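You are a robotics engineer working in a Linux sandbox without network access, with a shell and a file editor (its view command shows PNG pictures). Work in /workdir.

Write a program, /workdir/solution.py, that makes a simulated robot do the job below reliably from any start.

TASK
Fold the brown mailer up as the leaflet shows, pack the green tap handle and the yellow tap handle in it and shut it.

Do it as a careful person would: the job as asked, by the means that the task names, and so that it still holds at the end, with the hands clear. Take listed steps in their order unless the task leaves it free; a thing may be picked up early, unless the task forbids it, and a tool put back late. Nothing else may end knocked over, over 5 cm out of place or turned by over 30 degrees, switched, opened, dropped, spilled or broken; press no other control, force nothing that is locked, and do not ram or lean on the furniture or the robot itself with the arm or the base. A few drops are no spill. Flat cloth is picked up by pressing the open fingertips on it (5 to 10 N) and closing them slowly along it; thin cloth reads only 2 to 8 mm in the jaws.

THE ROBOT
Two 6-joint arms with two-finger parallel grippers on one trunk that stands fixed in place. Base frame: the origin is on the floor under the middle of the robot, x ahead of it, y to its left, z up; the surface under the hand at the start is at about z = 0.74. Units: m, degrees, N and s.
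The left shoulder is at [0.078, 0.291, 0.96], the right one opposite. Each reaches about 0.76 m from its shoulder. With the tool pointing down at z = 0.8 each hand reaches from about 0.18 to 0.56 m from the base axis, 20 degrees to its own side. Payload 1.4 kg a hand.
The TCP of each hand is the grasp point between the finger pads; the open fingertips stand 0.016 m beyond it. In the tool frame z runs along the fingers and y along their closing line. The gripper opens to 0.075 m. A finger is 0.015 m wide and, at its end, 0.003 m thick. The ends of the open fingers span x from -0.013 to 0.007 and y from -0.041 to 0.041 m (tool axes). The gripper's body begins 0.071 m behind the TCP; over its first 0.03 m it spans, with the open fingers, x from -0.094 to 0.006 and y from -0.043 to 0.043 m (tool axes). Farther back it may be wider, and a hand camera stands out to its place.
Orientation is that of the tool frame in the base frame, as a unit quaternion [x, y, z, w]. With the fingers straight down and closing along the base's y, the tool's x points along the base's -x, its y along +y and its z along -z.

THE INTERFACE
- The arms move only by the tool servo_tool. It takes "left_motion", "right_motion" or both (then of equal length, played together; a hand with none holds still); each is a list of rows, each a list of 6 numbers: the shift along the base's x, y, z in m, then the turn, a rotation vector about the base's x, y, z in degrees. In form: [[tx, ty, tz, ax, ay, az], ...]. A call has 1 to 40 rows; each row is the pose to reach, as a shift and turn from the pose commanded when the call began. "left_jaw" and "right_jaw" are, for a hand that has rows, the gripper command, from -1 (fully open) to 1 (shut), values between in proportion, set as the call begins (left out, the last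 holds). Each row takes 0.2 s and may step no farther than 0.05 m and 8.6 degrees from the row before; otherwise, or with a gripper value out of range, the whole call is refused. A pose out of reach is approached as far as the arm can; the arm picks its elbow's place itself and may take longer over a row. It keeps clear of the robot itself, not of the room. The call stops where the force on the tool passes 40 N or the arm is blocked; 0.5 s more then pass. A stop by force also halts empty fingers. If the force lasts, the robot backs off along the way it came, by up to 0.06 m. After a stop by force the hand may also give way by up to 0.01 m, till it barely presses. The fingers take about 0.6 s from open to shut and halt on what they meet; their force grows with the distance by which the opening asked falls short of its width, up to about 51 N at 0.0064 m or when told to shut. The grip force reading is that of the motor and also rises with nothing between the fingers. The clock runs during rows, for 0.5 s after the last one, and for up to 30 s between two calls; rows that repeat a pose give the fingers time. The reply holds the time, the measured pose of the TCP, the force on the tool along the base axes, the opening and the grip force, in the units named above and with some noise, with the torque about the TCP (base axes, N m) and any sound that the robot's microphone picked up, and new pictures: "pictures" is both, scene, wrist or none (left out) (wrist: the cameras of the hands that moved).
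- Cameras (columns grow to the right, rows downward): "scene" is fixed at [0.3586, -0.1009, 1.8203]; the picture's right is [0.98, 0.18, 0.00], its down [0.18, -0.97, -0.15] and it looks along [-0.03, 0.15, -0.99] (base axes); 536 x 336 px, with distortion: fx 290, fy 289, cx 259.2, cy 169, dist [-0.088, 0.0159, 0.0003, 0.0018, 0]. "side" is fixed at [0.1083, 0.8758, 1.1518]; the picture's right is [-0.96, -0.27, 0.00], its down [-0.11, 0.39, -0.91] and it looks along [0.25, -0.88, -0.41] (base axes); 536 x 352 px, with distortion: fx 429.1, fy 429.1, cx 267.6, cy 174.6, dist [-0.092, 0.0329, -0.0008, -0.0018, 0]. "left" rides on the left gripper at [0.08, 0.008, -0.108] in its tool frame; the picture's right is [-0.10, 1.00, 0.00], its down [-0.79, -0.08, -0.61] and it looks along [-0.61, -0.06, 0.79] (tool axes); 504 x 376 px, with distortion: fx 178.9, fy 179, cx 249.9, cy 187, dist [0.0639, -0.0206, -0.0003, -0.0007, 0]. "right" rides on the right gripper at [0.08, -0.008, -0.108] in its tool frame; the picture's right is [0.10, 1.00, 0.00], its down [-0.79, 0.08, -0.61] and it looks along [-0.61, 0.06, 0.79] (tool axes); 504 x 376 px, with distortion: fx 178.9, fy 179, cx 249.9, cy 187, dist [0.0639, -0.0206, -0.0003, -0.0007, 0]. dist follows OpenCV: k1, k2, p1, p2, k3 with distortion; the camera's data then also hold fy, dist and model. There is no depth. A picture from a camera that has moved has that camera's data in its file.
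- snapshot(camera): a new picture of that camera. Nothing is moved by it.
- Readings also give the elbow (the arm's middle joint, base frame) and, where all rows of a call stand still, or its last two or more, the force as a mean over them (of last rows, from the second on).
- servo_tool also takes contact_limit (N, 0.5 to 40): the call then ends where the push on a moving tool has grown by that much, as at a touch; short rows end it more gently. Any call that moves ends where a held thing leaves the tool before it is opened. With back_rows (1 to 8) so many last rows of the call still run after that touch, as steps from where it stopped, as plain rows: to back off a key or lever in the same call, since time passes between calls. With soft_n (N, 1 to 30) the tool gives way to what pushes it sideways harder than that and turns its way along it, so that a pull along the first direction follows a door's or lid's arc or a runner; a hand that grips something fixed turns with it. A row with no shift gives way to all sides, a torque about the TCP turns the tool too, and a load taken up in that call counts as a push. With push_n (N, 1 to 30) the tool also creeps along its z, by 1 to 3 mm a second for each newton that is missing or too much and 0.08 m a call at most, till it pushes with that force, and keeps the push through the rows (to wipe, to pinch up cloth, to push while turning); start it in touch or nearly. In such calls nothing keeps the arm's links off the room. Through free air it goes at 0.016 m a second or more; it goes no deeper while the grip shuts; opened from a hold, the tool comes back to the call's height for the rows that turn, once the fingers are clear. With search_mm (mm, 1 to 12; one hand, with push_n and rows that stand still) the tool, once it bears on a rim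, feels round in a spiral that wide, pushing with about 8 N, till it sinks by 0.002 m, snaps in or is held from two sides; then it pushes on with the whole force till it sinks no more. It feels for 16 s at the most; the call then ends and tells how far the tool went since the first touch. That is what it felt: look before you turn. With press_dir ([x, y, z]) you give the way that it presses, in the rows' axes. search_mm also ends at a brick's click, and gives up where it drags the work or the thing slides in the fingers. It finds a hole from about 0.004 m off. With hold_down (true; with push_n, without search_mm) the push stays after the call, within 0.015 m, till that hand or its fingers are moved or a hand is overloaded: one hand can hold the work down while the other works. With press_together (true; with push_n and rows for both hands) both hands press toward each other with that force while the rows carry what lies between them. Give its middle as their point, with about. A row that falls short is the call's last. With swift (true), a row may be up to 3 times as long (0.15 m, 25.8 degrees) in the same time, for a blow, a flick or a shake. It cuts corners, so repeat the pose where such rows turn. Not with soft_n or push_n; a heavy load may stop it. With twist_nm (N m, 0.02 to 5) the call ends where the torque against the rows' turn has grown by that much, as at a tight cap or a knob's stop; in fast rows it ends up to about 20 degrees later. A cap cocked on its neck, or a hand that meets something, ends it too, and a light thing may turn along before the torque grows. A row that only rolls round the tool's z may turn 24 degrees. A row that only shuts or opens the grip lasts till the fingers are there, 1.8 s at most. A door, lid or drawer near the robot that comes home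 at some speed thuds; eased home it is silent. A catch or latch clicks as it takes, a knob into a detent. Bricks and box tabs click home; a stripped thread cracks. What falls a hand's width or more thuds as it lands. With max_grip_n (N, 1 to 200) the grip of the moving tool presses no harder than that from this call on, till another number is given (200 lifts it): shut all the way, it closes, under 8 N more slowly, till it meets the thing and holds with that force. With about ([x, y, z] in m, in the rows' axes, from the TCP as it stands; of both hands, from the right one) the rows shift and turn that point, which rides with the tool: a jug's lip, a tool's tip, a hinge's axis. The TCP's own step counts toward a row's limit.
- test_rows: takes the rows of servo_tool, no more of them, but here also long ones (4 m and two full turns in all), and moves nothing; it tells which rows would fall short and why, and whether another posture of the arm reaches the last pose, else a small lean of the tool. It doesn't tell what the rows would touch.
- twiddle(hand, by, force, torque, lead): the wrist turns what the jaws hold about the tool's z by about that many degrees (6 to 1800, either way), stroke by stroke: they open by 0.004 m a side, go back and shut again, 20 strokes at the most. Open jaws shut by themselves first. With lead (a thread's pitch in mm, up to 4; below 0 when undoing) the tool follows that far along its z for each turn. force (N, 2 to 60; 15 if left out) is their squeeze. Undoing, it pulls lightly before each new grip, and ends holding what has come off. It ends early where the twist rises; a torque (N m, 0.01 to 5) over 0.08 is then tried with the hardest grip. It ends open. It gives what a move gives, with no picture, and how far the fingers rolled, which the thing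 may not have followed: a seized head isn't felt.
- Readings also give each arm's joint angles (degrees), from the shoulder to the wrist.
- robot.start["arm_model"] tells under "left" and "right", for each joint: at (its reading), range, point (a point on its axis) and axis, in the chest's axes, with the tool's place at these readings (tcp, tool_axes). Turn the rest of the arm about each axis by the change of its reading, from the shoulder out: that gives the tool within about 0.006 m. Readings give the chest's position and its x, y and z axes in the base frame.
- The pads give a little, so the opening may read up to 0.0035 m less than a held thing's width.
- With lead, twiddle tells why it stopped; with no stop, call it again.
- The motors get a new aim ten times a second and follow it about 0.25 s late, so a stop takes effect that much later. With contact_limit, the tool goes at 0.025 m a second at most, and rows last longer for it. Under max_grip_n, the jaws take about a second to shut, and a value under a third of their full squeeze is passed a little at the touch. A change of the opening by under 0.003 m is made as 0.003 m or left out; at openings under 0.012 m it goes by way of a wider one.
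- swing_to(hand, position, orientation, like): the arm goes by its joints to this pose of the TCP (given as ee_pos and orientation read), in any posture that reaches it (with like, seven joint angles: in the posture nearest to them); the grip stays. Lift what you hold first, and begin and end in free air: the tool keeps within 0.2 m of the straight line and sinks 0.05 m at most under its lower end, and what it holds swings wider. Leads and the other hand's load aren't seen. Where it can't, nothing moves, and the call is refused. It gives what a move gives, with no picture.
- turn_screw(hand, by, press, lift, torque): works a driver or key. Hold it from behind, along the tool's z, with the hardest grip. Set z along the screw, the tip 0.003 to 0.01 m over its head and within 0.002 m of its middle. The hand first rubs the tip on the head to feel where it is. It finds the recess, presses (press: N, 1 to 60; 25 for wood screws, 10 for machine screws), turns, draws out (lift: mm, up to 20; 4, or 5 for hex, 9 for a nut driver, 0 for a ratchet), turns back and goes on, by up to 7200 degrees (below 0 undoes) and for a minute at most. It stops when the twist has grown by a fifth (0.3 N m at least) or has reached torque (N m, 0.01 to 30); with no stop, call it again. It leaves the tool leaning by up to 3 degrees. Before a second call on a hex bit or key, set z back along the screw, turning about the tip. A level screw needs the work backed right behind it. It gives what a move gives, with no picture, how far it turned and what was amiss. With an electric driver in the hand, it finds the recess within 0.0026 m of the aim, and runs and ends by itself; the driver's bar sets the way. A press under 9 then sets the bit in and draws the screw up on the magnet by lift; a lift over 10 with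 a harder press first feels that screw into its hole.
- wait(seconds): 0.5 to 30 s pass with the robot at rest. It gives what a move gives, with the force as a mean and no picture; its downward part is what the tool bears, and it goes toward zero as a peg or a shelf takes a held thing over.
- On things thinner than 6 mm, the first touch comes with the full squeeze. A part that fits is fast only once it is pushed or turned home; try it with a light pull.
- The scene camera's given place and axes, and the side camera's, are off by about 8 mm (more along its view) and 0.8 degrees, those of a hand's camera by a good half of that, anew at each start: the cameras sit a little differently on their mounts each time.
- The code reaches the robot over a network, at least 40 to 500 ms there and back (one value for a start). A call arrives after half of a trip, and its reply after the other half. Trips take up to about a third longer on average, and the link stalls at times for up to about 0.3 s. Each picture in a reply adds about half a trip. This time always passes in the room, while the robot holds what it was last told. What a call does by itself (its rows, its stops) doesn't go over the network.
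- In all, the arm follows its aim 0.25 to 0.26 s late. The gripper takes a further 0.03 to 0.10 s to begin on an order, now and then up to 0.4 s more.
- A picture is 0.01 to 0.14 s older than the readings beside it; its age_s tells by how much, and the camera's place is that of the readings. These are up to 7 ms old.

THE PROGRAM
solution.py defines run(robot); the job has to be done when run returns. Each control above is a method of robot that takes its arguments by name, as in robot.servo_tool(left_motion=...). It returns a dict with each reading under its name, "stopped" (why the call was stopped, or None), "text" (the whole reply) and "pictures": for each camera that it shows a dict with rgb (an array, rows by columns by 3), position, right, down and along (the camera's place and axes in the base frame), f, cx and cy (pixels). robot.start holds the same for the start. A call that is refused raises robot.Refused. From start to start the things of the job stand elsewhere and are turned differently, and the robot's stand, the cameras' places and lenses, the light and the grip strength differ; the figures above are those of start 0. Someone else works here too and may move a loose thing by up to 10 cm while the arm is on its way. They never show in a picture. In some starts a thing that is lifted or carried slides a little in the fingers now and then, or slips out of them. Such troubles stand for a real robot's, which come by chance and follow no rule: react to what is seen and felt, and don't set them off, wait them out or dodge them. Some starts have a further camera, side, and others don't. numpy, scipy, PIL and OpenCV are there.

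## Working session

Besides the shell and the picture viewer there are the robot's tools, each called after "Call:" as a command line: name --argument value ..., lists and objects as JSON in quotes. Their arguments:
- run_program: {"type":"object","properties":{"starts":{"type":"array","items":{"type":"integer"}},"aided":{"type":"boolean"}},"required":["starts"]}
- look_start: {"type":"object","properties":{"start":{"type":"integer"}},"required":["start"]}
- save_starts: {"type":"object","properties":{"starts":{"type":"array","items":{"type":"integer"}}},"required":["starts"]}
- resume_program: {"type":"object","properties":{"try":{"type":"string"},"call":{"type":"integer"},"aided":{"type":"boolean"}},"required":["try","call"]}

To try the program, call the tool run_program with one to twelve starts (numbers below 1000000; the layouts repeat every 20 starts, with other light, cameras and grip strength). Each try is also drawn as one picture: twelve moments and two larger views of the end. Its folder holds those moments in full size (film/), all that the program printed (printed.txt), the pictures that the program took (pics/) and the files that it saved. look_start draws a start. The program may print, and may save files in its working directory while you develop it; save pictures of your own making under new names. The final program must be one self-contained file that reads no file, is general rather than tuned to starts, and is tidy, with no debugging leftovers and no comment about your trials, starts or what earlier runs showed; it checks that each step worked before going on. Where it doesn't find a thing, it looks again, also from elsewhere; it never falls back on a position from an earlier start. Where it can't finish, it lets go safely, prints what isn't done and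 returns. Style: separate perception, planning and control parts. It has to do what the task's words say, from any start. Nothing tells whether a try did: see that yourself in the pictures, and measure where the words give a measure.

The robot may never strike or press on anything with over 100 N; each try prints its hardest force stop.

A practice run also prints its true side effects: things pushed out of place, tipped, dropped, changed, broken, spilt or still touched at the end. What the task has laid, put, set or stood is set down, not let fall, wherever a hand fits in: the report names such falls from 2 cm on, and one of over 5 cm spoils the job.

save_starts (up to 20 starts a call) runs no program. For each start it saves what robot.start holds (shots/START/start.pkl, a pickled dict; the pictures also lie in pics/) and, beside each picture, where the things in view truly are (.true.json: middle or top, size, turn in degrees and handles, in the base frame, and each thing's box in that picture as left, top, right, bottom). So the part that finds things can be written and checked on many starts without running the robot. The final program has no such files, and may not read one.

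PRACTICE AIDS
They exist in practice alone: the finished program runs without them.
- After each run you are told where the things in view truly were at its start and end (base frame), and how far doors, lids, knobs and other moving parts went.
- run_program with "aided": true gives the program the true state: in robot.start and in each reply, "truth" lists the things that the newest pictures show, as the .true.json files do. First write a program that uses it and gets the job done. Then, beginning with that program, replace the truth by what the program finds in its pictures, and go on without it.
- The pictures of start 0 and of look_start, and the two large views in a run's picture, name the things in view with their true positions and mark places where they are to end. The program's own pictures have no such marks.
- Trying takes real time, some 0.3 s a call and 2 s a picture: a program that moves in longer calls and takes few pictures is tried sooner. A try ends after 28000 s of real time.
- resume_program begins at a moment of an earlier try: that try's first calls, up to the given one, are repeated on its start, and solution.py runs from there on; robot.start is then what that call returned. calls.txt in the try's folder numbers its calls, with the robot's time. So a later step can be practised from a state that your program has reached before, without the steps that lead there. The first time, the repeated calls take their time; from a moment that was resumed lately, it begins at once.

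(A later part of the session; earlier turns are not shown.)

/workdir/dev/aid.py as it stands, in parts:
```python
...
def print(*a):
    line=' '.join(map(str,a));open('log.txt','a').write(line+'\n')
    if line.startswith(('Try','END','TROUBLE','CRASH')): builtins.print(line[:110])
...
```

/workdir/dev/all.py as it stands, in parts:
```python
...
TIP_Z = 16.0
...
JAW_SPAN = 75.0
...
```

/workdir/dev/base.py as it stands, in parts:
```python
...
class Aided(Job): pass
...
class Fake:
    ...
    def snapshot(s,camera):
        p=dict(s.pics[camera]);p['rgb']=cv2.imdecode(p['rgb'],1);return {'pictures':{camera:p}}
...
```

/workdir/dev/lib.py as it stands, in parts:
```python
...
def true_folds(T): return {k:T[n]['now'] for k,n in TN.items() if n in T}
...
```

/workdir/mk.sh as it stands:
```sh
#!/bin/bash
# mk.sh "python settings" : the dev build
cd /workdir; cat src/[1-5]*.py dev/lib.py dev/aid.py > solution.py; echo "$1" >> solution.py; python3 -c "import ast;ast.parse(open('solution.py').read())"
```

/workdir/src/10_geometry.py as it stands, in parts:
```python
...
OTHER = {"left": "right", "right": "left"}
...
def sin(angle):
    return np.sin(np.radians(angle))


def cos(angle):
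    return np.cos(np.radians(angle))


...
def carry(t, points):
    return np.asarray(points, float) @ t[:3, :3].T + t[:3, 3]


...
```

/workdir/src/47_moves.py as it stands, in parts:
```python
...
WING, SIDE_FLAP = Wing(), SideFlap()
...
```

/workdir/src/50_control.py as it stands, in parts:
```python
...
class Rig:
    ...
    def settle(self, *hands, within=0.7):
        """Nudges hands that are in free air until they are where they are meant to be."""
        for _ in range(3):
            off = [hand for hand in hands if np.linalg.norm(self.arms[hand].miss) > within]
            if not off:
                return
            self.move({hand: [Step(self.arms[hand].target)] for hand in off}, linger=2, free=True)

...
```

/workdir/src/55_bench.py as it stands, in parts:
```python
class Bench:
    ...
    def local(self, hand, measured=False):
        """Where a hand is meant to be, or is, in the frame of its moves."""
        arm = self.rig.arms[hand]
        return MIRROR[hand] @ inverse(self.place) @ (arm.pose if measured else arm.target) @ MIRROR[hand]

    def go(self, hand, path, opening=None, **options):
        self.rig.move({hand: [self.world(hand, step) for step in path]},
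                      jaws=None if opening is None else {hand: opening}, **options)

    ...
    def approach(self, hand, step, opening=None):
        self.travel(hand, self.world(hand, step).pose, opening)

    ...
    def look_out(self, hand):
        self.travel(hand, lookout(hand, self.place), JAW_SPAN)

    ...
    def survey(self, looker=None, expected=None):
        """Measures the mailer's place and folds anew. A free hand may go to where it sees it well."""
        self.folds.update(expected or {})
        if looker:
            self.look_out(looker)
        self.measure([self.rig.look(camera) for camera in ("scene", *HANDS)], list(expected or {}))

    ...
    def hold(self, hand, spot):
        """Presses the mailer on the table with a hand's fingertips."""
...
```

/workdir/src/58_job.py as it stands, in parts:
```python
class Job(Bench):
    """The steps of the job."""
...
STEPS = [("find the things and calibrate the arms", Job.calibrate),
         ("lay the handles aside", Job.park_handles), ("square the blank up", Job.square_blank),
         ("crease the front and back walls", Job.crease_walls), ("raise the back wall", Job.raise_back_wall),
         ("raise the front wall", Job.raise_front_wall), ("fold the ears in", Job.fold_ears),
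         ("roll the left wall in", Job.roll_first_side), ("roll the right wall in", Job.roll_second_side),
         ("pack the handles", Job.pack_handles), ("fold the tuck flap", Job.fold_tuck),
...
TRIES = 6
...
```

```bash
cd /workdir; for r in runs/080_*; do echo $r; grep -A14 "== 3" $r/log.txt | grep -E "crease_walls|take_stock" | head -5 | cut -c1-110; done
```

```text
runs/080_start100
10 crease_walls c149 [311.6, 7.1, -4.1] d[-1, 0, 0] e[-1.5, -0.2, -0.8] fit154  | Rbe~-3/0
11 crease_walls c159 [311.8, 6.8, -4.1] d[0, 0, 0] e[-1.3, -0.5, -0.8] fit161  | B~-4/-0 Rbe~-4/0 Ro~-4/0
  at ['crease_walls:2041', 'require:1817']
13 take_stock c170 [312.9, 7.1, -4.2] d[1, 0, 0] e[-1.2, -0.2, -0.8] fit174  | 
14 crease_walls c179 [312.2, 6.7, -4.2] d[-1, 0, 0] e[-2.0, -0.6, -0.8] fit155  | Rbe~-3/0
runs/080_start101
11 crease_walls c164 [329.5, -4.5, -0.8] d[0, 0, 0] e[-0.8, 0.2, 0.9] fit160  | Rbe~-4/0
12 crease_walls c177 [329.7, -4.6, -0.8] d[0, 0, 0] e[-0.5, 0.1, 0.9] fit168 Rw=4 | Rbe~-5/0 Ro~-4/-0
  at ['crease_walls:2041', 'require:1817']
14 take_stock c188 [330.1, -4.9, -1.0] d[0, 0, 0] e[-1.1, -0.2, 0.8] fit185  | 
15 crease_walls c197 [330.2, -5.1, -0.9] d[0, 0, 0] e[-1.0, -0.4, 0.8] fit163  | Rbe~-4/0
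runs/080_start102
15 crease_walls c230 [328.9, 1.6, -3.3] d[0, -1, 0] e[-0.3, -1.7, -0.8] fit161  | 
16 crease_walls c243 [329.1, 1.2, -3.3] d[0, 0, 0] e[-1.0, -2.2, -0.8] fit165  | Rbe~-4/0 Ro~-4/-0
  at ['crease_walls:2041', 'require:1817']
18 take_stock c254 [329.7, 2.5, -3.5] d[1, 1, 0] e[-0.4, -0.9, 0.1] fit189  | 
19 crease_walls c263 [329.6, 1.3, -3.4] d[0, -1, 0] e[-0.6, -2.1, 0.1] fit159  | Rbe~-4/0
runs/080_start103
13 crease_walls c152 [347.0, 2.8, -1.5] d[0, 0, 0] e[-0.8, -0.2, -0.3] fit153  | 
14 crease_walls c165 [347.2, 2.6, -1.6] d[0, 0, 0] e[-0.5, -0.4, -0.4] fit151 Rw=5 | Rbe~-4/0 Ro~-5/-0
  at ['crease_walls:2041', 'require:1817']
16 take_stock c176 [347.7, 2.1, -1.6] d[0, 0, 0] e[-1.1, -0.8, -0.4] fit175  | 
17 crease_walls c185 [347.8, 2.4, -1.6] d[0, 0, 0] e[-0.9, -0.5, -0.4] fit152  | Rt~4/0
runs/080_start104
11 crease_walls c167 [347.7, 2.4, -1.0] d[0, -1, 0] e[-0.9, -1.0, 0.3] fit159  | 
12 crease_walls c180 [348.1, 1.9, -1.0] d[0, 0, 0] e[-0.5, -1.5, 0.4] fit162  | Rbe~-4/0 Ro~-4/-0
  at ['crease_walls:2041', 'require:1817']
14 take_stock c191 [349.0, 2.5, -1.2] d[1, 1, 0] e[0.4, 0.1, 0.2] fit184  | 
15 crease_walls c200 [348.8, 1.9, -1.1] d[0, -1, 0] e[0.2, -0.5, 0.2] fit157  | 
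runs/080_start105
17 crease_walls c219 [315.0, 2.0, -3.4] d[-1, 0, 0] e[-1.2, -0.4, -0.0] fit144  | Rbe~-4/0 Ro~-4/0
18 crease_walls c232 [315.1, 2.1, -3.5] d[0, 0, 0] e[-1.1, -0.3, -0.1] fit150 Rw=2 | Rbe~-5/0 Ro~-5/-0
  at ['crease_walls:2041', 'require:1817']
20 take_stock c243 [316.7, 2.4, -3.5] d[2, 0, 0] e[-0.6, -0.0, -0.1] fit162  | 
21 crease_walls c252 [315.9, 1.7, -3.5] d[-1, -1, 0] e[-1.4, -0.7, -0.1] fit145  | Rbe~-4/0 Ro~-4/-0
runs/080_start106
13 crease_walls c193 [327.2, -4.5, -1.5] d[-1, -1, 0] e[-1.5, -1.7, 0.3] fit159  | B~-4/-0 Rbe~-4/0 Ro~-4/0
14 crease_walls c206 [327.2, -5.0, -1.6] d[0, 0, 0] e[-1.6, -2.2, 0.3] fit159 Rw=5 | B~-4/-0 Rbe~-5/0 Ro~-5/-0
  at ['crease_walls:2041', 'require:1817']
16 take_stock c217 [328.5, -3.2, -1.7] d[1, 2, 0] e[-0.3, -0.4, 0.1] fit178  | 
17 crease_walls c226 [327.7, -4.6, -1.6] d[-1, -1, 0] e[-2.1, -1.8, 0.3] fit160  | B~-4/0 Rbe~-4/0 Ro~-4/-0
runs/080_start107
12 crease_walls c163 [315.1, -1.8, -1.4] d[0, 0, 0] e[-1.1, 0.4, 0.4] fit140  | Ro~-4/0
13 crease_walls c176 [315.2, -1.9, -1.4] d[0, 0, 0] e[-1.0, 0.3, 0.4] fit146  | lid~4/-0 Rbe~-4/0 Ro~-5/-0
  at ['crease_walls:2041', 'require:1817']
15 take_stock c190 [316.1, -2.1, -1.4] d[1, 0, 0] e[-0.1, 0.1, 0.4] fit159  | 
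16 crease_walls c199 [315.8, -2.4, -1.4] d[0, 0, 0] e[-0.3, -0.2, 0.4] fit144  | Rbe~-4/0
runs/080_start108
18 crease_walls c234 [319.3, -4.8, -1.2] d[-1, -1, 0] e[-0.6, -1.2, -0.5] fit157  | 
19 crease_walls c247 [319.5, -5.2, -1.1] d[0, 0, 0] e[-0.4, -1.7, -0.5] fit161  | Rbe~-5/0 Ro~-4/-0
  at ['crease_walls:2041', 'require:1817']
21 take_stock c261 [320.6, -4.0, -1.3] d[1, 1, 0] e[0.7, -0.5, -0.7] fit187  | 
22 crease_walls c270 [319.9, -5.0, -1.2] d[-1, -1, 0] e[-0.0, -1.4, -0.5] fit159  | 
runs/080_start109
10 crease_walls c151 [344.6, -7.5, -2.2] d[-1, -1, 0] e[-0.8, -0.4, -0.2] fit165  | Rbe~-4/0 Ro~-4/-0
11 crease_walls c164 [344.5, -7.7, -2.2] d[0, 0, 0] e[-1.0, -0.6, -0.1] fit165 Rw=4 | B~-4/-0 Lw~-3/0 Rbe~-5/0
  at ['crease_walls:2041', 'require:1817']
13 take_stock c175 [345.8, -7.0, -2.2] d[1, 1, 0] e[0.3, 0.1, -0.1] fit180  | Lfe~4/0
14 crease_walls c184 [345.3, -7.7, -2.2] d[-1, -1, 0] e[-0.2, -0.6, -0.2] fit166  | B~-4/0 Rbe~-4/0 Ro~-4/-0
runs/080_start111
10 crease_walls c147 [348.0, -4.9, -0.4] d[-1, 0, 0] e[-0.8, -0.4, -0.3] fit161  | Rbe~-4/0 Ro~-4/0
11 crease_walls c160 [347.9, -4.6, -0.5] d[0, 0, 0] e[-1.9, -0.1, -0.4] fit156 Rw=3 | Rbe~-5/0 Ro~-5/-0
  at ['crease_walls:2041', 'require:1817']
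13 take_stock c171 [349.0, -4.6, -0.5] d[1, 0, 0] e[-0.8, -0.1, -0.4] fit171  | 
14 crease_walls c180 [348.1, -5.3, -0.6] d[-1, -1, 0] e[-1.6, -0.8, -0.5] fit156  | Rbe~-4/0 Ro~-4/-0
runs/080_start112
12 crease_walls c185 [328.6, 5.0, -2.3] d[0, -1, 0] e[-1.2, -0.9, -0.6] fit173  | Ro~-4/-0
13 crease_walls c198 [328.6, 4.8, -2.3] d[0, 0, 0] e[-1.3, -1.2, 0.4] fit178  | Rbe~-5/0 Ro~-5/-0
  at ['crease_walls:2041', 'require:1817']
15 take_stock c209 [329.3, 5.9, -2.4] d[1, 1, 0] e[-0.5, -0.0, 0.3] fit194  | 
16 crease_walls c218 [329.0, 4.9, -2.4] d[0, -1, 0] e[-0.8, -1.0, 0.3] fit174  | Ro~-4/0
```

```bash
cd /workdir; ls -d runs/07[89]*; cut -c1-170 runs/078*/log.txt | head -40; cut -c1-170 runs/079*/log.txt | head -60
```

```text
runs/078_start19
runs/079_start19
== 4 crease the front and back walls call 133 t 0
10 crease_walls c142 [310.0, -1.5, -1.2] d[0, 0, 0] 
  c145 r 176,115,19 m-3,0,-1 p0,0,0 o75  
  c150 r 173,115,7 m0,0,-3 p0,0,-2 o75  
  c152 r 170,102,7 m3,-2,0 p0,12,-3 o75  
  c154 r 173,58,50 m-1,-34,-10 p0,7,0 o75  
  c156 r 173,117,53 m0,1,2 p0,0,0 o75  
11 crease_walls c160 [310.0, -1.5, -1.2] d[0, 0, 0] 
Try 1 to crease the front and back walls: the crease of the right wing stands at 0 degrees.
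  at ['crease_walls:1799', 'require:2143', 'require:1612']
  state Lw=1
TROUBLE 4 could not crease the front and back walls ['persist:2063']
== 4 exp call 133 t 0
10 ? c141 [310.0, -1.5, -1.2] d[0, 0, 0] 
(7, -18) 2 z0.5 bite[5.7 1. ] [-1.2  3.3]a=0.1 [-4.2  6.1]a=0.1 [-6.2  9.9]a=0.1 rest 0.1
(18, -18) 2 z0.7 bite[-0.7  1.4] [-1.1  3.3]a=1.8 [-1.   3.5]a=1.8 [-0.7  4.8]a=3.1 rest 1.6
(28, -18) 2 z1.4 bite[-0.1  1.7] [-0.6  2.7]a=1.7 [-0.7  3.3]a=2.5 [-0.6  5.2]a=4.5 rest 1.6
(7, -8) 2 z0.7 bite[5.2 0.8] [-0.8  2.1]a=1.7 [-1.   4.5]a=3.9 [-5.3 12.2]a=1.4 rest 1.4
(18, -8) 2 z1.0 bite[-0.3  1.3] [-0.7  2.4]a=1.3 [-4.2  6.5]a=1.2 [-5.5 10.4]a=1.2 rest 1.2
(7, -18) 4 z0.7 bite[0.9 1.3] [-1.7  4.2]a=1.2 [-15.2   7.1]a=1.0 [-16.7  12.3]a=1.0 rest 1.0
(18, -18) 4 z1.0 bite[-0.8  1.7] [-1.2  4.1]a=3.3 [-1.2  4.5]a=3.7 [-1.1  6.7]a=6.3 rest 1.4
(28, -18) 4 z1.1 bite[-0.7  3.1] [-1.   3.9]a=1.5 [-0.9  4.7]a=2.5 [-1.3  7. ]a=5.0 rest 1.4
(18, -8) 4 z0.9 bite[-0.8  1.6] [-0.9  3.3]a=1.2 [-11.9   7.5]a=1.0 [-14.1  12.7]a=1.0 rest 1.0
(18, -18) 7 z0.9 bite[-1.7  1.8] [-2.1  5.1]a=4.1 [-2.2  5.9]a=5.2 [-2.   7.5]a=6.7 rest 0.9
END t 449.9
```

```bash
cd /workdir; cat > dev/x3.py <<'EOF'

def exp(s):
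    spy=s.rig.robot;flap=WING
    for worker in ("right","left"):
        holder=OTHER[worker];s.hold(holder,"lid");s.survey(worker);name=f"{worker} wing"
        def nail(): return carry(s.local(worker,True),(5,JAW_SPAN/2,TIP_Z))-[0,flap.edge,0]
        def ang():
            spy.T={};spy.snapshot(camera=worker);return true_folds(spy.T).get(name,np.nan)
        def st(a=True): n=nail();return f"[{n[1]:.1f} {n[2]:.1f}]"+(f"{ang():.1f}" if a else "")
        V=[((7,-18),12,3),((18,-18),7,2),((18,-18),7,5),((18,-18),12,5),((12,-10),8,4),((28,-18),10,5),((12,-18),16,6)]
        for k,(lean,F,D) in enumerate(V+[V[3 if worker=="right" else 0]]):
            flap.flick_lean=lean;last=k==len(V)
            if k==0: s.approach(worker,flap.nail(20,40),JAW_SPAN)
            s.go(worker,[flap.nail(8,12)],free=True);s.rig.settle(worker)
            s.go(worker,[flap.nail(8,-2),flap.nail(8,-2,(0,0,-2))],speed=3);z=nail()[2];out=[st(False)]
            s.go(worker,[flap.nail(-4,z,(0,-2,-2)),flap.nail(-3,z,(0,-F,-D))],speed=3);out.append(st(False))
            arc=lambda A:[flap.nail(49*cos(a)-52,z+52*sin(a),(0,-F+0.01*F*a,0)) for a in A]
            for A in ((4,8),) if not last else ((4,8),(12,),(16,),(20,),(28,),(36,)):
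                s.go(worker,arc(A),speed=3);out.append(st())
            _,b,zz=nail();s.go(worker,[flap.nail(b+3,zz+2),flap.nail(10,zz+8)],speed=8);r=ang()
            if not last:
                s.go(worker,[flap.nail(-14,16),flap.nail(-14,1,(0,0,-4)),flap.nail(-14,1),flap.nail(-14,12)],speed=6)
            print('X',worker[0],lean,F,D,*out,f'rest {r:.1f}',f'flat {ang():.1f}')
        s.look_out(worker)
Aided.exp=exp;Job.exp=exp;STEPS[3:]=[('exp',exp)];TRIES=2
EOF
./mk.sh "$(cat dev/x3.py)"
```

```text
(no output)
```

Call:
run_program --starts '[100,101,102,107,108,112,19,0]' --aided true

```text
start 100: the program ran to its end; ended at 790 s after 516 calls; force stops 1, the hardest at 40 N; side effects: handle box lid is still touched; picture: runs/081_start100/film.png
truly, at the start (base frame, m): brown mailer middle [0.266, 0.028, 0.741], turned -76.0 degrees; green tap handle middle [0.395, 0.402, 0.749], turned 145.0 degrees; brown mailer inside top [0.27, 0.029, 0.743], turned -76.0 degrees; yellow tap handle middle [0.473, -0.235, 0.749], turned -28.0 degrees; brown mailer left back ear middle [0.314, 0.166, 0.741], turned to 0.0 degrees (shut 90.0, open 0.0); brown mailer left wall top middle [0.225, 0.19, 0.741], turned to -0.0 degrees (shut 90.0, open 0.0); brown mailer left outer wall middle [0.233, 0.157, 0.741], turned to -0.0 degrees (shut 90.0, open 0.0); brown mailer left inner wall middle [0.216, 0.222, 0.741], turned to -0.0 degrees (shut 90.0, open 0.0); brown mailer left lid wing middle [0.395, 0.179, 0.741], turned to 0.0 degrees (shut 90.0, open 0.0); brown mailer left front ear middle [0.158, 0.126, 0.741], turned to -0.0 degrees (shut 90.0, open 0.0); brown mailer back wall middle [0.346, 0.048, 0.741], turned to -0.0 degrees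 (shut 90.0, open 0.0); brown mailer lid middle [0.424, 0.068, 0.741], turned to -0.0 degrees (shut 90.0, open 0.0); brown mailer front wall middle [0.187, 0.007, 0.741], turned to 0.0 degrees (shut 90.0, open 0.0); brown mailer tuck flap middle [0.498, 0.088, 0.741], turned to -0.0 degrees (shut 90.0, open 0.0); brown mailer right inner wall middle [0.317, -0.167, 0.741], turned to -0.0 degrees (shut 90.0, open 0.0); brown mailer right back ear middle [0.375, -0.071, 0.741], turned to 0.0 degrees (shut 90.0, open 0.0)
truly, at the end (base frame, m): brown mailer middle [0.322, 0.006, 0.742], turned -95.0 degrees; green tap handle middle [0.422, 0.406, 0.749], turned 179.0 degrees; brown mailer inside top [0.326, 0.006, 0.743], turned -95.0 degrees; yellow tap handle middle [0.403, -0.421, 0.749], turned -1.0 degrees; brown mailer lid middle [0.484, -0.007, 0.741], turned to 0.1 degrees (shut 90.0, open 0.0); brown mailer right lid wing middle [0.475, -0.115, 0.756], turned to 40.8 degrees (shut 90.0, open 0.0); brown mailer tuck flap middle [0.56, -0.013, 0.742], turned to 0.3 degrees (shut 90.0, open 0.0); brown mailer back wall middle [0.404, 0.0, 0.741], turned to -0.1 degrees (shut 90.0, open 0.0); brown mailer right back ear middle [0.392, -0.122, 0.742], turned to 0.3 degrees (shut 90.0, open 0.0); brown mailer left lid wing middle [0.493, 0.106, 0.75], turned to 21.4 degrees (shut 90.0, open 0.0); brown mailer left back ear middle [0.412, 0.122, 0.742], turned to 0.2 degrees (shut 90.0, open 0.0); brown mailer right outer wall middle [0.311, -0.127, 0.742], turned to 0.0 degrees (shut 90.0, open 0.0); brown mailer left wall top middle [0.335, 0.174, 0.742], turned to -0.0 degrees (shut 90.0, open 0.0); brown mailer left inner wall middle [0.338, 0.207, 0.742],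 turned to -0.0 degrees (shut 90.0, open 0.0); brown mailer left outer wall middle [0.332, 0.14, 0.742], turned to -0.0 degrees (shut 90.0, open 0.0); brown mailer left front ear middle [0.251, 0.135, 0.742], turned to 0.0 degrees (shut 90.0, open 0.0)
truly, parts that move: brown mailer left back ear turns from 90 (shut) to 0 (open) degrees: 0 at the start, 0 to 0.2 on the way, 0.2 at the end; brown mailer left wall top turns from 90 (shut) to 0 (open) degrees: -0 at the start, -0 to -0 on the way, -0 at the end; brown mailer left outer wall turns from 90 (shut) to 0 (open) degrees: -0 at the start, -0 to -0 on the way, -0 at the end; brown mailer left inner wall turns from 90 (shut) to 0 (open) degrees: -0 at the start, -0 to -0 on the way, -0 at the end; brown mailer left lid wing turns from 90 (shut) to 0 (open) degrees: 0 at the start, 0 to 49.3 on the way, 21.4 at the end; brown mailer left front ear turns from 90 (shut) to 0 (open) degrees: -0 at the start, -0 to -0 on the way, 0 at the end; brown mailer back wall turns from 90 (shut) to 0 (open) degrees: -0 at the start, -0.1 to -0 on the way, -0.1 at the end; brown mailer lid turns from 90 (shut) to 0 (open) degrees: -0 at the start, -0 to 0.1 on the way, 0.1 at the end
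Try 1 to exp: a move ended early: stopped in row 5 (right hand): the force on the tool passed its limit at 40 
END t 789.7

start 101: the program ran to its end; ended at 790 s after 459 calls; force stops 0; side effects: handle box lid is still touched; picture: runs/081_start101/film.png
truly, at the start (base frame, m): brown mailer middle [0.283, -0.032, 0.741], turned -88.0 degrees; green tap handle middle [0.378, 0.335, 0.749], turned -87.0 degrees; brown mailer inside top [0.287, -0.032, 0.743], turned -88.0 degrees; yellow tap handle middle [0.343, -0.287, 0.749], turned -179.0 degrees; brown mailer left outer wall middle [0.279, 0.102, 0.741], turned to -0.0 degrees (shut 90.0, open 0.0); brown mailer right outer wall middle [0.287, -0.166, 0.741], turned to -0.0 degrees (shut 90.0, open 0.0); brown mailer left back ear middle [0.36, 0.093, 0.741], turned to 0.0 degrees (shut 90.0, open 0.0); brown mailer left wall top middle [0.279, 0.136, 0.741], turned to -0.0 degrees (shut 90.0, open 0.0); brown mailer right back ear middle [0.367, -0.152, 0.741], turned to 0.0 degrees (shut 90.0, open 0.0); brown mailer right wall top middle [0.288, -0.199, 0.741], turned to -0.0 degrees (shut 90.0, open 0.0); brown mailer left inner wall middle [0.278, 0.169, 0.741], turned to -0.0 degrees (shut 90.0, open 0.0); brown mailer back wall middle [0.365, -0.029, 0.741], turned to -0.0 degrees (shut 90.0, open 0.0); brown mailer right front ear middle [0.206, -0.156, 0.741], turned to -0.0 degrees (shut 90.0, open 0.0); brown mailer right inner wall middle [0.289, -0.232, 0.741], turned to -0.0 degrees (shut 90.0, open 0.0); brown mailer left front ear middle [0.199, 0.089, 0.741], turned to -0.0 degrees (shut 90.0, open 0.0); brown mailer left lid wing middle [0.442, 0.087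, 0.741], turned to 0.0 degrees (shut 90.0, open 0.0)
truly, at the end (base frame, m): brown mailer middle [0.324, 0.016, 0.742], turned -90.0 degrees; green tap handle middle [0.385, 0.424, 0.749], turned 1.0 degrees; brown mailer inside top [0.328, 0.016, 0.743], turned -90.0 degrees; yellow tap handle middle [0.406, -0.403, 0.749], turned -178.0 degrees; brown mailer lid middle [0.487, 0.015, 0.741], turned to 0.0 degrees (shut 90.0, open 0.0); brown mailer right lid wing middle [0.486, -0.098, 0.749], turned to 19.4 degrees (shut 90.0, open 0.0); brown mailer tuck flap middle [0.563, 0.015, 0.742], turned to 0.3 degrees (shut 90.0, open 0.0); brown mailer back wall middle [0.406, 0.016, 0.741], turned to -0.1 degrees (shut 90.0, open 0.0); brown mailer right back ear middle [0.404, -0.107, 0.742], turned to 0.2 degrees (shut 90.0, open 0.0); brown mailer left lid wing middle [0.487, 0.127, 0.75], turned to 23.8 degrees (shut 90.0, open 0.0); brown mailer left back ear middle [0.406, 0.138, 0.742], turned to 0.1 degrees (shut 90.0, open 0.0); brown mailer left wall top middle [0.325, 0.184, 0.742], turned to -0.0 degrees (shut 90.0, open 0.0); brown mailer left inner wall middle [0.326, 0.217, 0.742], turned to -0.0 degrees (shut 90.0, open 0.0); brown mailer right outer wall middle [0.323, -0.118, 0.742], turned to 0.0 degrees (shut 90.0, open 0.0); brown mailer left outer wall middle [0.325, 0.15, 0.742], turned to -0.0 degrees (shut 90.0, open 0.0); brown mailer right wall top middle [0.323, -0.152, 0.742], turned to -0.0 degrees (shut 90.0, open 0.0)
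truly, parts that move: brown mailer left outer wall turns from 90 (shut) to 0 (open) degrees: -0 at the start, -0 to 0.1 on the way, -0 at the end; brown mailer right outer wall turns from 90 (shut) to 0 (open) degrees: -0 at the start, -0 to -0 on the way, 0 at the end; brown mailer left back ear turns from 90 (shut) to 0 (open) degrees: 0 at the start, 0 to 0.1 on the way, 0.1 at the end; brown mailer left wall top turns from 90 (shut) to 0 (open) degrees: -0 at the start, -0 to -0 on the way, -0 at the end; brown mailer right back ear turns from 90 (shut) to 0 (open) degrees: 0 at the start, 0 to 0.2 on the way, 0.2 at the end; brown mailer right wall top turns from 90 (shut) to 0 (open) degrees: -0 at the start, -0 to -0 on the way, -0 at the end; brown mailer left inner wall turns from 90 (shut) to 0 (open) degrees: -0 at the start, -0 to -0 on the way, -0 at the end; brown mailer back wall turns from 90 (shut) to 0 (open) degrees: -0 at the start, -0.1 to -0 on the way, -0.1 at the end
Try 1 to square the blank up: a move ended early: out of reach.
END t 790.1

start 102: the program ran to its end; ended at 931 s after 570 calls; force stops 1, the hardest at 40 N; side effects: handle box lid is still touched; picture: runs/081_start102/film.png
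truly, at the start (base frame, m): brown mailer middle [0.292, 0.077, 0.741], turned -116.0 degrees; green tap handle middle [0.539, 0.387, 0.749], turned -50.0 degrees; brown mailer inside top [0.295, 0.075, 0.743], turned -116.0 degrees; yellow tap handle middle [0.473, -0.218, 0.749], turned -40.0 degrees; brown mailer left front ear middle [0.272, 0.222, 0.741], turned to -0.0 degrees (shut 90.0, open 0.0); brown mailer left inner wall middle [0.378, 0.258, 0.741], turned to -0.0 degrees (shut 90.0, open 0.0); brown mailer left wall top middle [0.364, 0.228, 0.741], turned to -0.0 degrees (shut 90.0, open 0.0); brown mailer right inner wall middle [0.205, -0.104, 0.741], turned to -0.0 degrees (shut 90.0, open 0.0); brown mailer left outer wall middle [0.349, 0.198, 0.741], turned to -0.0 degrees (shut 90.0, open 0.0); brown mailer right lid wing middle [0.389, -0.096, 0.741], turned to 0.0 degrees (shut 90.0, open 0.0); brown mailer right wall top middle [0.219, -0.074, 0.741], turned to -0.0 degrees (shut 90.0, open 0.0); brown mailer right back ear middle [0.311, -0.068, 0.741], turned to 0.0 degrees (shut 90.0, open 0.0); brown mailer right outer wall middle [0.234, -0.044, 0.741], turned to -0.0 degrees (shut 90.0, open 0.0)
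truly, at the end (base frame, m): brown mailer middle [0.325, 0.005, 0.742], turned -95.0 degrees; green tap handle middle [0.396, 0.409, 0.749], turned -2.0 degrees; brown mailer inside top [0.329, 0.004, 0.743], turned -95.0 degrees; yellow tap handle middle [0.385, -0.415, 0.749], turned -1.0 degrees; brown mailer lid middle [0.486, -0.009, 0.741], turned to 0.0 degrees (shut 90.0, open 0.0); brown mailer right lid wing middle [0.477, -0.12, 0.753], turned to 29.8 degrees (shut 90.0, open 0.0); brown mailer tuck flap middle [0.563, -0.015, 0.742], turned to 0.3 degrees (shut 90.0, open 0.0); brown mailer back wall middle [0.406, -0.002, 0.741], turned to -0.1 degrees (shut 90.0, open 0.0); brown mailer right back ear middle [0.395, -0.124, 0.742], turned to 0.2 degrees (shut 90.0, open 0.0); brown mailer left lid wing middle [0.496, 0.103, 0.749], turned to 20.5 degrees (shut 90.0, open 0.0); brown mailer left back ear middle [0.415, 0.12, 0.742], turned to 0.1 degrees (shut 90.0, open 0.0); brown mailer left wall top middle [0.339, 0.172, 0.742], turned to -0.0 degrees (shut 90.0, open 0.0); brown mailer left inner wall middle [0.341, 0.205, 0.742], turned to -0.0 degrees (shut 90.0, open 0.0); brown mailer right outer wall middle [0.313, -0.129, 0.742], turned to 0.0 degrees (shut 90.0, open 0.0); brown mailer left outer wall middle [0.336, 0.138, 0.742], turned to -0.0 degrees (shut 90.0, open 0.0); leaflet middle [0.689, -0.03, 0.873], turned -91.0 degrees
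truly, parts that move: brown mailer left front ear turns from 90 (shut) to 0 (open) degrees: -0 at the start, -0 to -0 on the way, 0 at the end; brown mailer left inner wall turns from 90 (shut) to 0 (open) degrees: -0 at the start, -0 to -0 on the way, -0 at the end; brown mailer left wall top turns from 90 (shut) to 0 (open) degrees: -0 at the start, -0 to -0 on the way, -0 at the end; brown mailer right inner wall turns from 90 (shut) to 0 (open) degrees: -0 at the start, -0 to -0 on the way, -0 at the end; brown mailer left outer wall turns from 90 (shut) to 0 (open) degrees: -0 at the start, -0 to -0 on the way, -0 at the end; brown mailer right lid wing turns from 90 (shut) to 0 (open) degrees: 0 at the start, -0.1 to 61.2 on the way, 29.8 at the end; brown mailer right wall top turns from 90 (shut) to 0 (open) degrees: -0 at the start, -0 to -0 on the way, 0 at the end; brown mailer right back ear turns from 90 (shut) to 0 (open) degrees: 0 at the start, 0 to 0.2 on the way, 0.2 at the end
Try 1 to lay the handles aside: the right fingers did not get hold of the yellow handle.
Try 1 to exp: a move ended early: stopped in row 4 (right hand): the force on the tool passed its limit at 40 
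END t 930.5

start 107: the program ran to its end; ended at 839 s after 439 calls; force stops 0; side effects: handle box lid is still touched; picture: runs/081_start107/film.png
truly, at the start (base frame, m): brown mailer middle [0.278, 0.008, 0.741], turned -64.0 degrees; green tap handle middle [0.486, 0.276, 0.749], turned -171.0 degrees; brown mailer inside top [0.282, 0.01, 0.743], turned -64.0 degrees; yellow tap handle middle [0.276, -0.399, 0.749], turned 7.0 degrees; brown mailer right front ear middle [0.259, -0.137, 0.741], turned to -0.0 degrees (shut 90.0, open 0.0); brown mailer right wall top middle [0.351, -0.143, 0.741], turned to -0.0 degrees (shut 90.0, open 0.0); brown mailer right outer wall middle [0.336, -0.113, 0.741], turned to -0.0 degrees (shut 90.0, open 0.0); brown mailer right inner wall middle [0.365, -0.173, 0.741], turned to -0.0 degrees (shut 90.0, open 0.0); brown mailer left outer wall middle [0.22, 0.129, 0.741], turned to -0.0 degrees (shut 90.0, open 0.0); brown mailer left back ear middle [0.298, 0.153, 0.741], turned to 0.0 degrees (shut 90.0, open 0.0); brown mailer left wall top middle [0.206, 0.159, 0.741], turned to -0.0 degrees (shut 90.0, open 0.0); brown mailer left front ear middle [0.153, 0.083, 0.741], turned to -0.0 degrees (shut 90.0, open 0.0); brown mailer right back ear middle [0.404, -0.068, 0.741], turned to 0.0 degrees (shut 90.0, open 0.0); brown mailer back wall middle [0.352, 0.043, 0.741], turned to -0.0 degrees (shut 90.0, open 0.0); brown mailer left inner wall middle [0.191, 0.189, 0.741], turned to -0.0 degrees (shut 90.0, open 0.0); brown mailer front wall middle [0.205, -0.028, 0.741], turned to 0.0 degrees (shut 90.0, open 0.0)
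truly, at the end (base frame, m): brown mailer middle [0.314, 0.003, 0.742], turned -92.0 degrees; green tap handle middle [0.397, 0.414, 0.749], turned 179.0 degrees; brown mailer inside top [0.318, 0.003, 0.743], turned -92.0 degrees; yellow tap handle middle [0.4, -0.413, 0.749], turned 0.0 degrees; brown mailer lid middle [0.476, -0.001, 0.741], turned to 0.0 degrees (shut 90.0, open 0.0); brown mailer right lid wing middle [0.473, -0.114, 0.749], turned to 18.6 degrees (shut 90.0, open 0.0); brown mailer tuck flap middle [0.553, -0.003, 0.742], turned to 0.3 degrees (shut 90.0, open 0.0); brown mailer back wall middle [0.396, 0.001, 0.741], turned to -0.1 degrees (shut 90.0, open 0.0); brown mailer right back ear middle [0.391, -0.121, 0.742], turned to 0.3 degrees (shut 90.0, open 0.0); brown mailer left lid wing middle [0.479, 0.112, 0.75], turned to 22.3 degrees (shut 90.0, open 0.0); brown mailer left back ear middle [0.397, 0.124, 0.742], turned to 0.1 degrees (shut 90.0, open 0.0); brown mailer right outer wall middle [0.31, -0.131, 0.742], turned to 0.0 degrees (shut 90.0, open 0.0); brown mailer left wall top middle [0.318, 0.171, 0.742], turned to -0.0 degrees (shut 90.0, open 0.0); brown mailer left inner wall middle [0.319, 0.204, 0.742], turned to -0.0 degrees (shut 90.0, open 0.0); brown mailer left outer wall middle [0.317, 0.137, 0.742], turned to -0.0 degrees (shut 90.0, open 0.0); brown mailer right wall top middle [0.309, -0.164, 0.742], turned to 0.0 degrees (shut 90.0, open 0.0)
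truly, parts that move: brown mailer right front ear turns from 90 (shut) to 0 (open) degrees: -0 at the start, -0 to -0 on the way, 0 at the end; brown mailer right wall top turns from 90 (shut) to 0 (open) degrees: -0 at the start, -0 to -0 on the way, 0 at the end; brown mailer right outer wall turns from 90 (shut) to 0 (open) degrees: -0 at the start, -0 to 0.1 on the way, 0 at the end; brown mailer right inner wall turns from 90 (shut) to 0 (open) degrees: -0 at the start, -0 to -0 on the way, 0 at the end; brown mailer left outer wall turns from 90 (shut) to 0 (open) degrees: -0 at the start, -0 to -0 on the way, -0 at the end; brown mailer left back ear turns from 90 (shut) to 0 (open) degrees: 0 at the start, 0 to 0.1 on the way, 0.1 at the end; brown mailer left wall top turns from 90 (shut) to 0 (open) degrees: -0 at the start, -0 to -0 on the way, -0 at the end; brown mailer left front ear turns from 90 (shut) to 0 (open) degrees: -0 at the start, -0 to -0 on the way, 0 at the end
END t 838.5

start 108: the program ran to its end; ended at 682 s after 426 calls; force stops 0; side effects: handle box lid is still touched; picture: runs/081_start108/film.png
truly, at the start (base frame, m): brown mailer middle [0.266, -0.018, 0.741], turned -105.0 degrees; green tap handle middle [0.432, 0.333, 0.749], turned -152.0 degrees; brown mailer inside top [0.27, -0.019, 0.743], turned -105.0 degrees; yellow tap handle middle [0.372, -0.28, 0.749], turned -135.0 degrees; brown mailer right back ear middle [0.313, -0.157, 0.741], turned to 0.0 degrees (shut 90.0, open 0.0); brown mailer right outer wall middle [0.232, -0.148, 0.741], turned to -0.0 degrees (shut 90.0, open 0.0); brown mailer right lid wing middle [0.394, -0.17, 0.741], turned to 0.0 degrees (shut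 90.0, open 0.0); brown mailer right wall top middle [0.224, -0.181, 0.741], turned to -0.0 degrees (shut 90.0, open 0.0); brown mailer back wall middle [0.345, -0.039, 0.741], turned to -0.0 degrees (shut 90.0, open 0.0); brown mailer right inner wall middle [0.215, -0.213, 0.741], turned to -0.0 degrees (shut 90.0, open 0.0); brown mailer lid middle [0.423, -0.059, 0.741], turned to -0.0 degrees (shut 90.0, open 0.0); brown mailer right front ear middle [0.157, -0.117, 0.741], turned to -0.0 degrees (shut 90.0, open 0.0); brown mailer front wall middle [0.187, 0.002, 0.741], turned to 0.0 degrees (shut 90.0, open 0.0); brown mailer tuck flap middle [0.497, -0.078, 0.741], turned to -0.0 degrees (shut 90.0, open 0.0); brown mailer left back ear middle [0.374, 0.08, 0.741], turned to 0.0 degrees (shut 90.0, open 0.0); brown mailer left lid wing middle [0.452, 0.052, 0.741], turned to 0.0 degrees (shut 90.0, open 0.0)
truly, at the end (base frame, m): brown mailer middle [0.329, 0.004, 0.742], turned -92.0 degrees; green tap handle middle [0.408, 0.415, 0.749], turned 180.0 degrees; brown mailer inside top [0.333, 0.004, 0.743], turned -92.0 degrees; yellow tap handle middle [0.405, -0.409, 0.749], turned 179.0 degrees; brown mailer lid middle [0.491, -0.001, 0.741], turned to 0.0 degrees (shut 90.0, open 0.0); brown mailer right lid wing middle [0.488, -0.114, 0.749], turned to 18.7 degrees (shut 90.0, open 0.0); brown mailer tuck flap middle [0.568, -0.003, 0.742], turned to 0.3 degrees (shut 90.0, open 0.0); brown mailer back wall middle [0.411, 0.002, 0.741], turned to -0.0 degrees (shut 90.0, open 0.0); brown mailer right back ear middle [0.406, -0.121, 0.742], turned to 0.2 degrees (shut 90.0, open 0.0); brown mailer left lid wing middle [0.495, 0.112, 0.75], turned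 to 22.2 degrees (shut 90.0, open 0.0); brown mailer left back ear middle [0.413, 0.124, 0.742], turned to 0.1 degrees (shut 90.0, open 0.0); brown mailer right outer wall middle [0.325, -0.13, 0.742], turned to 0.0 degrees (shut 90.0, open 0.0); brown mailer left wall top middle [0.334, 0.172, 0.742], turned to -0.0 degrees (shut 90.0, open 0.0); brown mailer left inner wall middle [0.335, 0.205, 0.742], turned to -0.0 degrees (shut 90.0, open 0.0); brown mailer left outer wall middle [0.333, 0.138, 0.742], turned to -0.0 degrees (shut 90.0, open 0.0); brown mailer right wall top middle [0.324, -0.164, 0.742], turned to -0.0 degrees (shut 90.0, open 0.0)
truly, parts that move: brown mailer right back ear turns from 90 (shut) to 0 (open) degrees: 0 at the start, 0 to 0.2 on the way, 0.2 at the end; brown mailer right outer wall turns from 90 (shut) to 0 (open) degrees: -0 at the start, -0 to -0 on the way, 0 at the end; brown mailer right lid wing turns from 90 (shut) to 0 (open) degrees: 0 at the start, 0 to 44.6 on the way, 18.7 at the end; brown mailer right wall top turns from 90 (shut) to 0 (open) degrees: -0 at the start, -0 to -0 on the way, -0 at the end; brown mailer back wall turns from 90 (shut) to 0 (open) degrees: -0 at the start, -0.1 to -0 on the way, -0 at the end; brown mailer right inner wall turns from 90 (shut) to 0 (open) degrees: -0 at the start, -0 to -0 on the way, 0 at the end; brown mailer lid turns from 90 (shut) to 0 (open) degrees: -0 at the start, -0.1 to -0 on the way, 0 at the end; brown mailer right front ear turns from 90 (shut) to 0 (open) degrees: -0 at the start, -0 to -0 on the way, 0 at the end
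Try 1 to lay the handles aside: the left fingers did not get hold of the green handle.
END t 681.5

start 112: the program ran to its end; ended at 581 s after 376 calls; force stops 0; side effects: handle box lid is still touched; picture: runs/081_start112/film.png
truly, at the start (base frame, m): brown mailer middle [0.321, 0.099, 0.741], turned -74.0 degrees; green tap handle middle [0.396, 0.378, 0.749], turned -58.0 degrees; brown mailer inside top [0.325, 0.1, 0.743], turned -74.0 degrees; yellow tap handle middle [0.466, -0.211, 0.749], turned 132.0 degrees; brown mailer right front ear middle [0.278, -0.041, 0.741], turned to -0.0 degrees (shut 90.0, open 0.0); brown mailer left outer wall middle [0.284, 0.228, 0.741], turned to -0.0 degrees (shut 90.0, open 0.0); brown mailer left back ear middle [0.365, 0.239, 0.741], turned to 0.0 degrees (shut 90.0, open 0.0); brown mailer left wall top middle [0.275, 0.26, 0.741], turned to -0.0 degrees (shut 90.0, open 0.0); brown mailer right outer wall middle [0.358, -0.03, 0.741], turned to -0.0 degrees (shut 90.0, open 0.0); brown mailer left inner wall middle [0.265, 0.292, 0.741], turned to -0.0 degrees (shut 90.0, open 0.0); brown mailer front wall middle [0.243, 0.076, 0.741], turned to 0.0 degrees (shut 90.0, open 0.0); brown mailer right wall top middle [0.368, -0.062, 0.741], turned to -0.0 degrees (shut 90.0, open 0.0); brown mailer left front ear middle [0.21, 0.194, 0.741], turned to -0.0 degrees (shut 90.0, open 0.0); brown mailer right inner wall middle [0.377, -0.094, 0.741], turned to -0.0 degrees (shut 90.0, open 0.0); brown mailer left lid wing middle [0.446, 0.254, 0.741], turned to 0.0 degrees (shut 90.0, open 0.0); brown mailer back wall middle [0.4, 0.122, 0.741], turned to -0.0 degrees (shut 90.0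, open 0.0)
truly, at the end (base frame, m): brown mailer middle [0.33, 0.007, 0.742], turned -95.0 degrees; green tap handle middle [0.409, 0.405, 0.749], turned 0.0 degrees; brown mailer inside top [0.334, 0.007, 0.743], turned -95.0 degrees; yellow tap handle middle [0.394, -0.421, 0.749], turned 179.0 degrees; brown mailer lid middle [0.492, -0.006, 0.741], turned to 0.1 degrees (shut 90.0, open 0.0); brown mailer right lid wing middle [0.483, -0.118, 0.749], turned to 20.8 degrees (shut 90.0, open 0.0); brown mailer tuck flap middle [0.568, -0.012, 0.742], turned to 0.3 degrees (shut 90.0, open 0.0); brown mailer back wall middle [0.412, 0.001, 0.741], turned to -0.1 degrees (shut 90.0, open 0.0); brown mailer right back ear middle [0.401, -0.121, 0.742], turned to 0.3 degrees (shut 90.0, open 0.0); brown mailer left lid wing middle [0.501, 0.107, 0.749], turned to 19.5 degrees (shut 90.0, open 0.0); brown mailer left back ear middle [0.42, 0.123, 0.742], turned to 0.1 degrees (shut 90.0, open 0.0); brown mailer left wall top middle [0.343, 0.174, 0.742], turned to 0.0 degrees (shut 90.0, open 0.0); brown mailer right outer wall middle [0.319, -0.126, 0.742], turned to 0.0 degrees (shut 90.0, open 0.0); brown mailer left inner wall middle [0.346, 0.207, 0.742], turned to 0.0 degrees (shut 90.0, open 0.0); brown mailer left outer wall middle [0.341, 0.141, 0.742], turned to -0.0 degrees (shut 90.0, open 0.0); brown mailer right wall top middle [0.317, -0.16, 0.742], turned to 0.0 degrees (shut 90.0, open 0.0)
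truly, parts that move: brown mailer right front ear turns from 90 (shut) to 0 (open) degrees: -0 at the start, -0 to -0 on the way, 0 at the end; brown mailer left outer wall turns from 90 (shut) to 0 (open) degrees: -0 at the start, -0 to -0 on the way, -0 at the end; brown mailer left back ear turns from 90 (shut) to 0 (open) degrees: 0 at the start, 0 to 0.2 on the way, 0.1 at the end; brown mailer left wall top turns from 90 (shut) to 0 (open) degrees: -0 at the start, -0 to -0 on the way, 0 at the end; brown mailer right outer wall turns from 90 (shut) to 0 (open) degrees: -0 at the start, -0 to -0 on the way, 0 at the end; brown mailer left inner wall turns from 90 (shut) to 0 (open) degrees: -0 at the start, -0 to -0 on the way, 0 at the end; brown mailer front wall turns from 90 (shut) to 0 (open) degrees: 0 at the start, 0 to 0 on the way, 0 at the end; brown mailer right wall top turns from 90 (shut) to 0 (open) degrees: -0 at the start, -0 to -0 on the way, 0 at the end
END t 581.5

start 19: the program ran to its end; ended at 871 s after 484 calls; force stops 0; side effects: handle box lid is still touched; picture: runs/081_start19/film.png
truly, at the start (base frame, m): brown mailer middle [0.262, -0.103, 0.741], turned -102.0 degrees; green tap handle middle [0.48, 0.138, 0.749], turned 78.0 degrees; brown mailer inside top [0.266, -0.104, 0.743], turned -102.0 degrees; yellow tap handle middle [0.46, -0.391, 0.749], turned 98.0 degrees; brown mailer left outer wall middle [0.289, 0.028, 0.741], turned to -0.0 degrees (shut 90.0, open 0.0); brown mailer left wall top middle [0.296, 0.061, 0.741], turned to -0.0 degrees (shut 90.0, open 0.0); brown mailer left front ear middle [0.208, 0.033, 0.741], turned to -0.0 degrees (shut 90.0, open 0.0); brown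 mailer left inner wall middle [0.302, 0.093, 0.741], turned to -0.0 degrees (shut 90.0, open 0.0); brown mailer left back ear middle [0.365, 0.0, 0.741], turned to 0.0 degrees (shut 90.0, open 0.0); brown mailer front wall middle [0.182, -0.087, 0.741], turned to 0.0 degrees (shut 90.0, open 0.0); brown mailer back wall middle [0.342, -0.12, 0.741], turned to -0.0 degrees (shut 90.0, open 0.0); brown mailer left lid wing middle [0.444, -0.024, 0.741], turned to 0.0 degrees (shut 90.0, open 0.0); brown mailer lid middle [0.421, -0.136, 0.741], turned to -0.0 degrees (shut 90.0, open 0.0); brown mailer right front ear middle [0.158, -0.207, 0.741], turned to -0.0 degrees (shut 90.0, open 0.0); brown mailer right outer wall middle [0.235, -0.235, 0.741], turned to -0.0 degrees (shut 90.0, open 0.0); brown mailer right inner wall middle [0.221, -0.3, 0.741], turned to -0.0 degrees (shut 90.0, open 0.0)
truly, at the end (base frame, m): brown mailer middle [0.312, 0.007, 0.742], turned -92.0 degrees; green tap handle middle [0.398, 0.417, 0.749], turned 0.0 degrees; brown mailer inside top [0.316, 0.007, 0.743], turned -92.0 degrees; yellow tap handle middle [0.404, -0.411, 0.749], turned 1.0 degrees; brown mailer lid middle [0.475, 0.001, 0.741], turned to 0.1 degrees (shut 90.0, open 0.0); brown mailer right lid wing middle [0.47, -0.112, 0.749], turned to 19.3 degrees (shut 90.0, open 0.0); brown mailer tuck flap middle [0.551, -0.002, 0.742], turned to 0.3 degrees (shut 90.0, open 0.0); brown mailer back wall middle [0.394, 0.004, 0.741], turned to -0.1 degrees (shut 90.0, open 0.0); brown mailer right back ear middle [0.388, -0.118, 0.742], turned to 0.3 degrees (shut 90.0, open 0.0); brown mailer left lid wing middle [0.479, 0.114, 0.75], turned to 21.6 degrees (shut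 90.0, open 0.0); brown mailer left back ear middle [0.397, 0.126, 0.742], turned to 0.1 degrees (shut 90.0, open 0.0); brown mailer right outer wall middle [0.307, -0.127, 0.742], turned to 0.0 degrees (shut 90.0, open 0.0); brown mailer left wall top middle [0.319, 0.175, 0.742], turned to 0.0 degrees (shut 90.0, open 0.0); brown mailer left inner wall middle [0.32, 0.208, 0.742], turned to -0.0 degrees (shut 90.0, open 0.0); brown mailer left outer wall middle [0.317, 0.141, 0.742], turned to -0.0 degrees (shut 90.0, open 0.0); brown mailer right wall top middle [0.306, -0.161, 0.742], turned to 0.0 degrees (shut 90.0, open 0.0)
truly, parts that move: brown mailer left outer wall turns from 90 (shut) to 0 (open) degrees: -0 at the start, -0 to -0 on the way, -0 at the end; brown mailer left wall top turns from 90 (shut) to 0 (open) degrees: -0 at the start, -0 to -0 on the way, 0 at the end; brown mailer left front ear turns from 90 (shut) to 0 (open) degrees: -0 at the start, -0 to -0 on the way, 0 at the end; brown mailer left inner wall turns from 90 (shut) to 0 (open) degrees: -0 at the start, -0 to -0 on the way, -0 at the end; brown mailer left back ear turns from 90 (shut) to 0 (open) degrees: 0 at the start, 0 to 0.1 on the way, 0.1 at the end; brown mailer front wall turns from 90 (shut) to 0 (open) degrees: 0 at the start, 0 to 0 on the way, 0 at the end; brown mailer back wall turns from 90 (shut) to 0 (open) degrees: -0 at the start, -0.1 to -0 on the way, -0.1 at the end; brown mailer left lid wing turns from 90 (shut) to 0 (open) degrees: 0 at the start, -0.1 to 49 on the way, 21.6 at the end
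Try 1 to square the blank up: a move ended early: out of reach.
END t 871.0

start 0: the program ran to its end; ended at 428 s after 212 calls; force stops 0; side effects: none; picture: runs/081_start0/film.png
truly, at the start (base frame, m): brown mailer middle [0.266, 0.028, 0.741], turned -76.0 degrees; green tap handle middle [0.395, 0.402, 0.749], turned 145.0 degrees; brown mailer inside top [0.27, 0.029, 0.743], turned -76.0 degrees; yellow tap handle middle [0.473, -0.236, 0.749], turned -28.0 degrees; brown mailer left back ear middle [0.314, 0.166, 0.741], turned to 0.0 degrees (shut 90.0, open 0.0); brown mailer left outer wall middle [0.233, 0.157, 0.741], turned to -0.0 degrees (shut 90.0, open 0.0); brown mailer left wall top middle [0.225, 0.19, 0.741], turned to -0.0 degrees (shut 90.0, open 0.0); brown mailer left lid wing middle [0.395, 0.179, 0.741], turned to 0.0 degrees (shut 90.0, open 0.0); brown mailer left inner wall middle [0.216, 0.222, 0.741], turned to -0.0 degrees (shut 90.0, open 0.0); brown mailer back wall middle [0.346, 0.048, 0.741], turned to -0.0 degrees (shut 90.0, open 0.0); brown mailer left front ear middle [0.158, 0.126, 0.741], turned to -0.0 degrees (shut 90.0, open 0.0); brown mailer lid middle [0.424, 0.068, 0.741], turned to -0.0 degrees (shut 90.0, open 0.0); brown mailer front wall middle [0.187, 0.007, 0.741], turned to 0.0 degrees (shut 90.0, open 0.0); brown mailer tuck flap middle [0.498, 0.087, 0.741], turned to -0.0 degrees (shut 90.0, open 0.0); brown mailer right back ear middle [0.375, -0.071, 0.741], turned to 0.0 degrees (shut 90.0, open 0.0); brown mailer right lid wing middle [0.452, -0.043, 0.741], turned to 0.0 degrees (shut 90.0, open 0.0)
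truly, at the end (base frame, m): brown mailer middle [0.302, 0.0, 0.742], turned -90.0 degrees; green tap handle middle [0.421, 0.404, 0.749], turned 179.0 degrees; brown mailer inside top [0.306, 0.0, 0.743], turned -90.0 degrees; yellow tap handle middle [0.404, -0.422, 0.749], turned -2.0 degrees; brown mailer left inner wall middle [0.303, 0.201, 0.742], turned to 0.0 degrees (shut 90.0, open 0.0); brown mailer right inner wall middle [0.301, -0.201, 0.742], turned to 0.0 degrees (shut 90.0, open 0.0); brown mailer left wall top middle [0.303, 0.168, 0.742], turned to 0.0 degrees (shut 90.0, open 0.0); brown mailer right wall top middle [0.301, -0.168, 0.742], turned to 0.0 degrees (shut 90.0, open 0.0); brown mailer left outer wall middle [0.303, 0.134, 0.742], turned to 0.0 degrees (shut 90.0, open 0.0)
truly, parts that move: brown mailer left back ear turns from 90 (shut) to 0 (open) degrees: 0 at the start, 0 to 0.8 on the way, 0.8 at the end; brown mailer left outer wall turns from 90 (shut) to 0 (open) degrees: -0 at the start, -0 to -0 on the way, 0 at the end; brown mailer left wall top turns from 90 (shut) to 0 (open) degrees: -0 at the start, -0 to -0 on the way, 0 at the end; brown mailer left lid wing turns from 90 (shut) to 0 (open) degrees: 0 at the start, -0.1 to 0.2 on the way, -0.1 at the end; brown mailer left inner wall turns from 90 (shut) to 0 (open) degrees: -0 at the start, -0 to -0 on the way, 0 at the end; brown mailer back wall turns from 90 (shut) to 0 (open) degrees: -0 at the start, -0 to 0.1 on the way, -0 at the end; brown mailer left front ear turns from 90 (shut) to 0 (open) degrees: -0 at the start, -0 to 0.1 on the way, 0.1 at the end; brown mailer lid turns from 90 (shut) to 0 (open) degrees: -0 at the start, -0 to 0.2 on the way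, 0.1 at the end
Try 1 to square the blank up: a move ended early: out of reach.
Try 2 to square the blank up: a move ended early: out of reach.
TROUBLE 2 square the blank up
```

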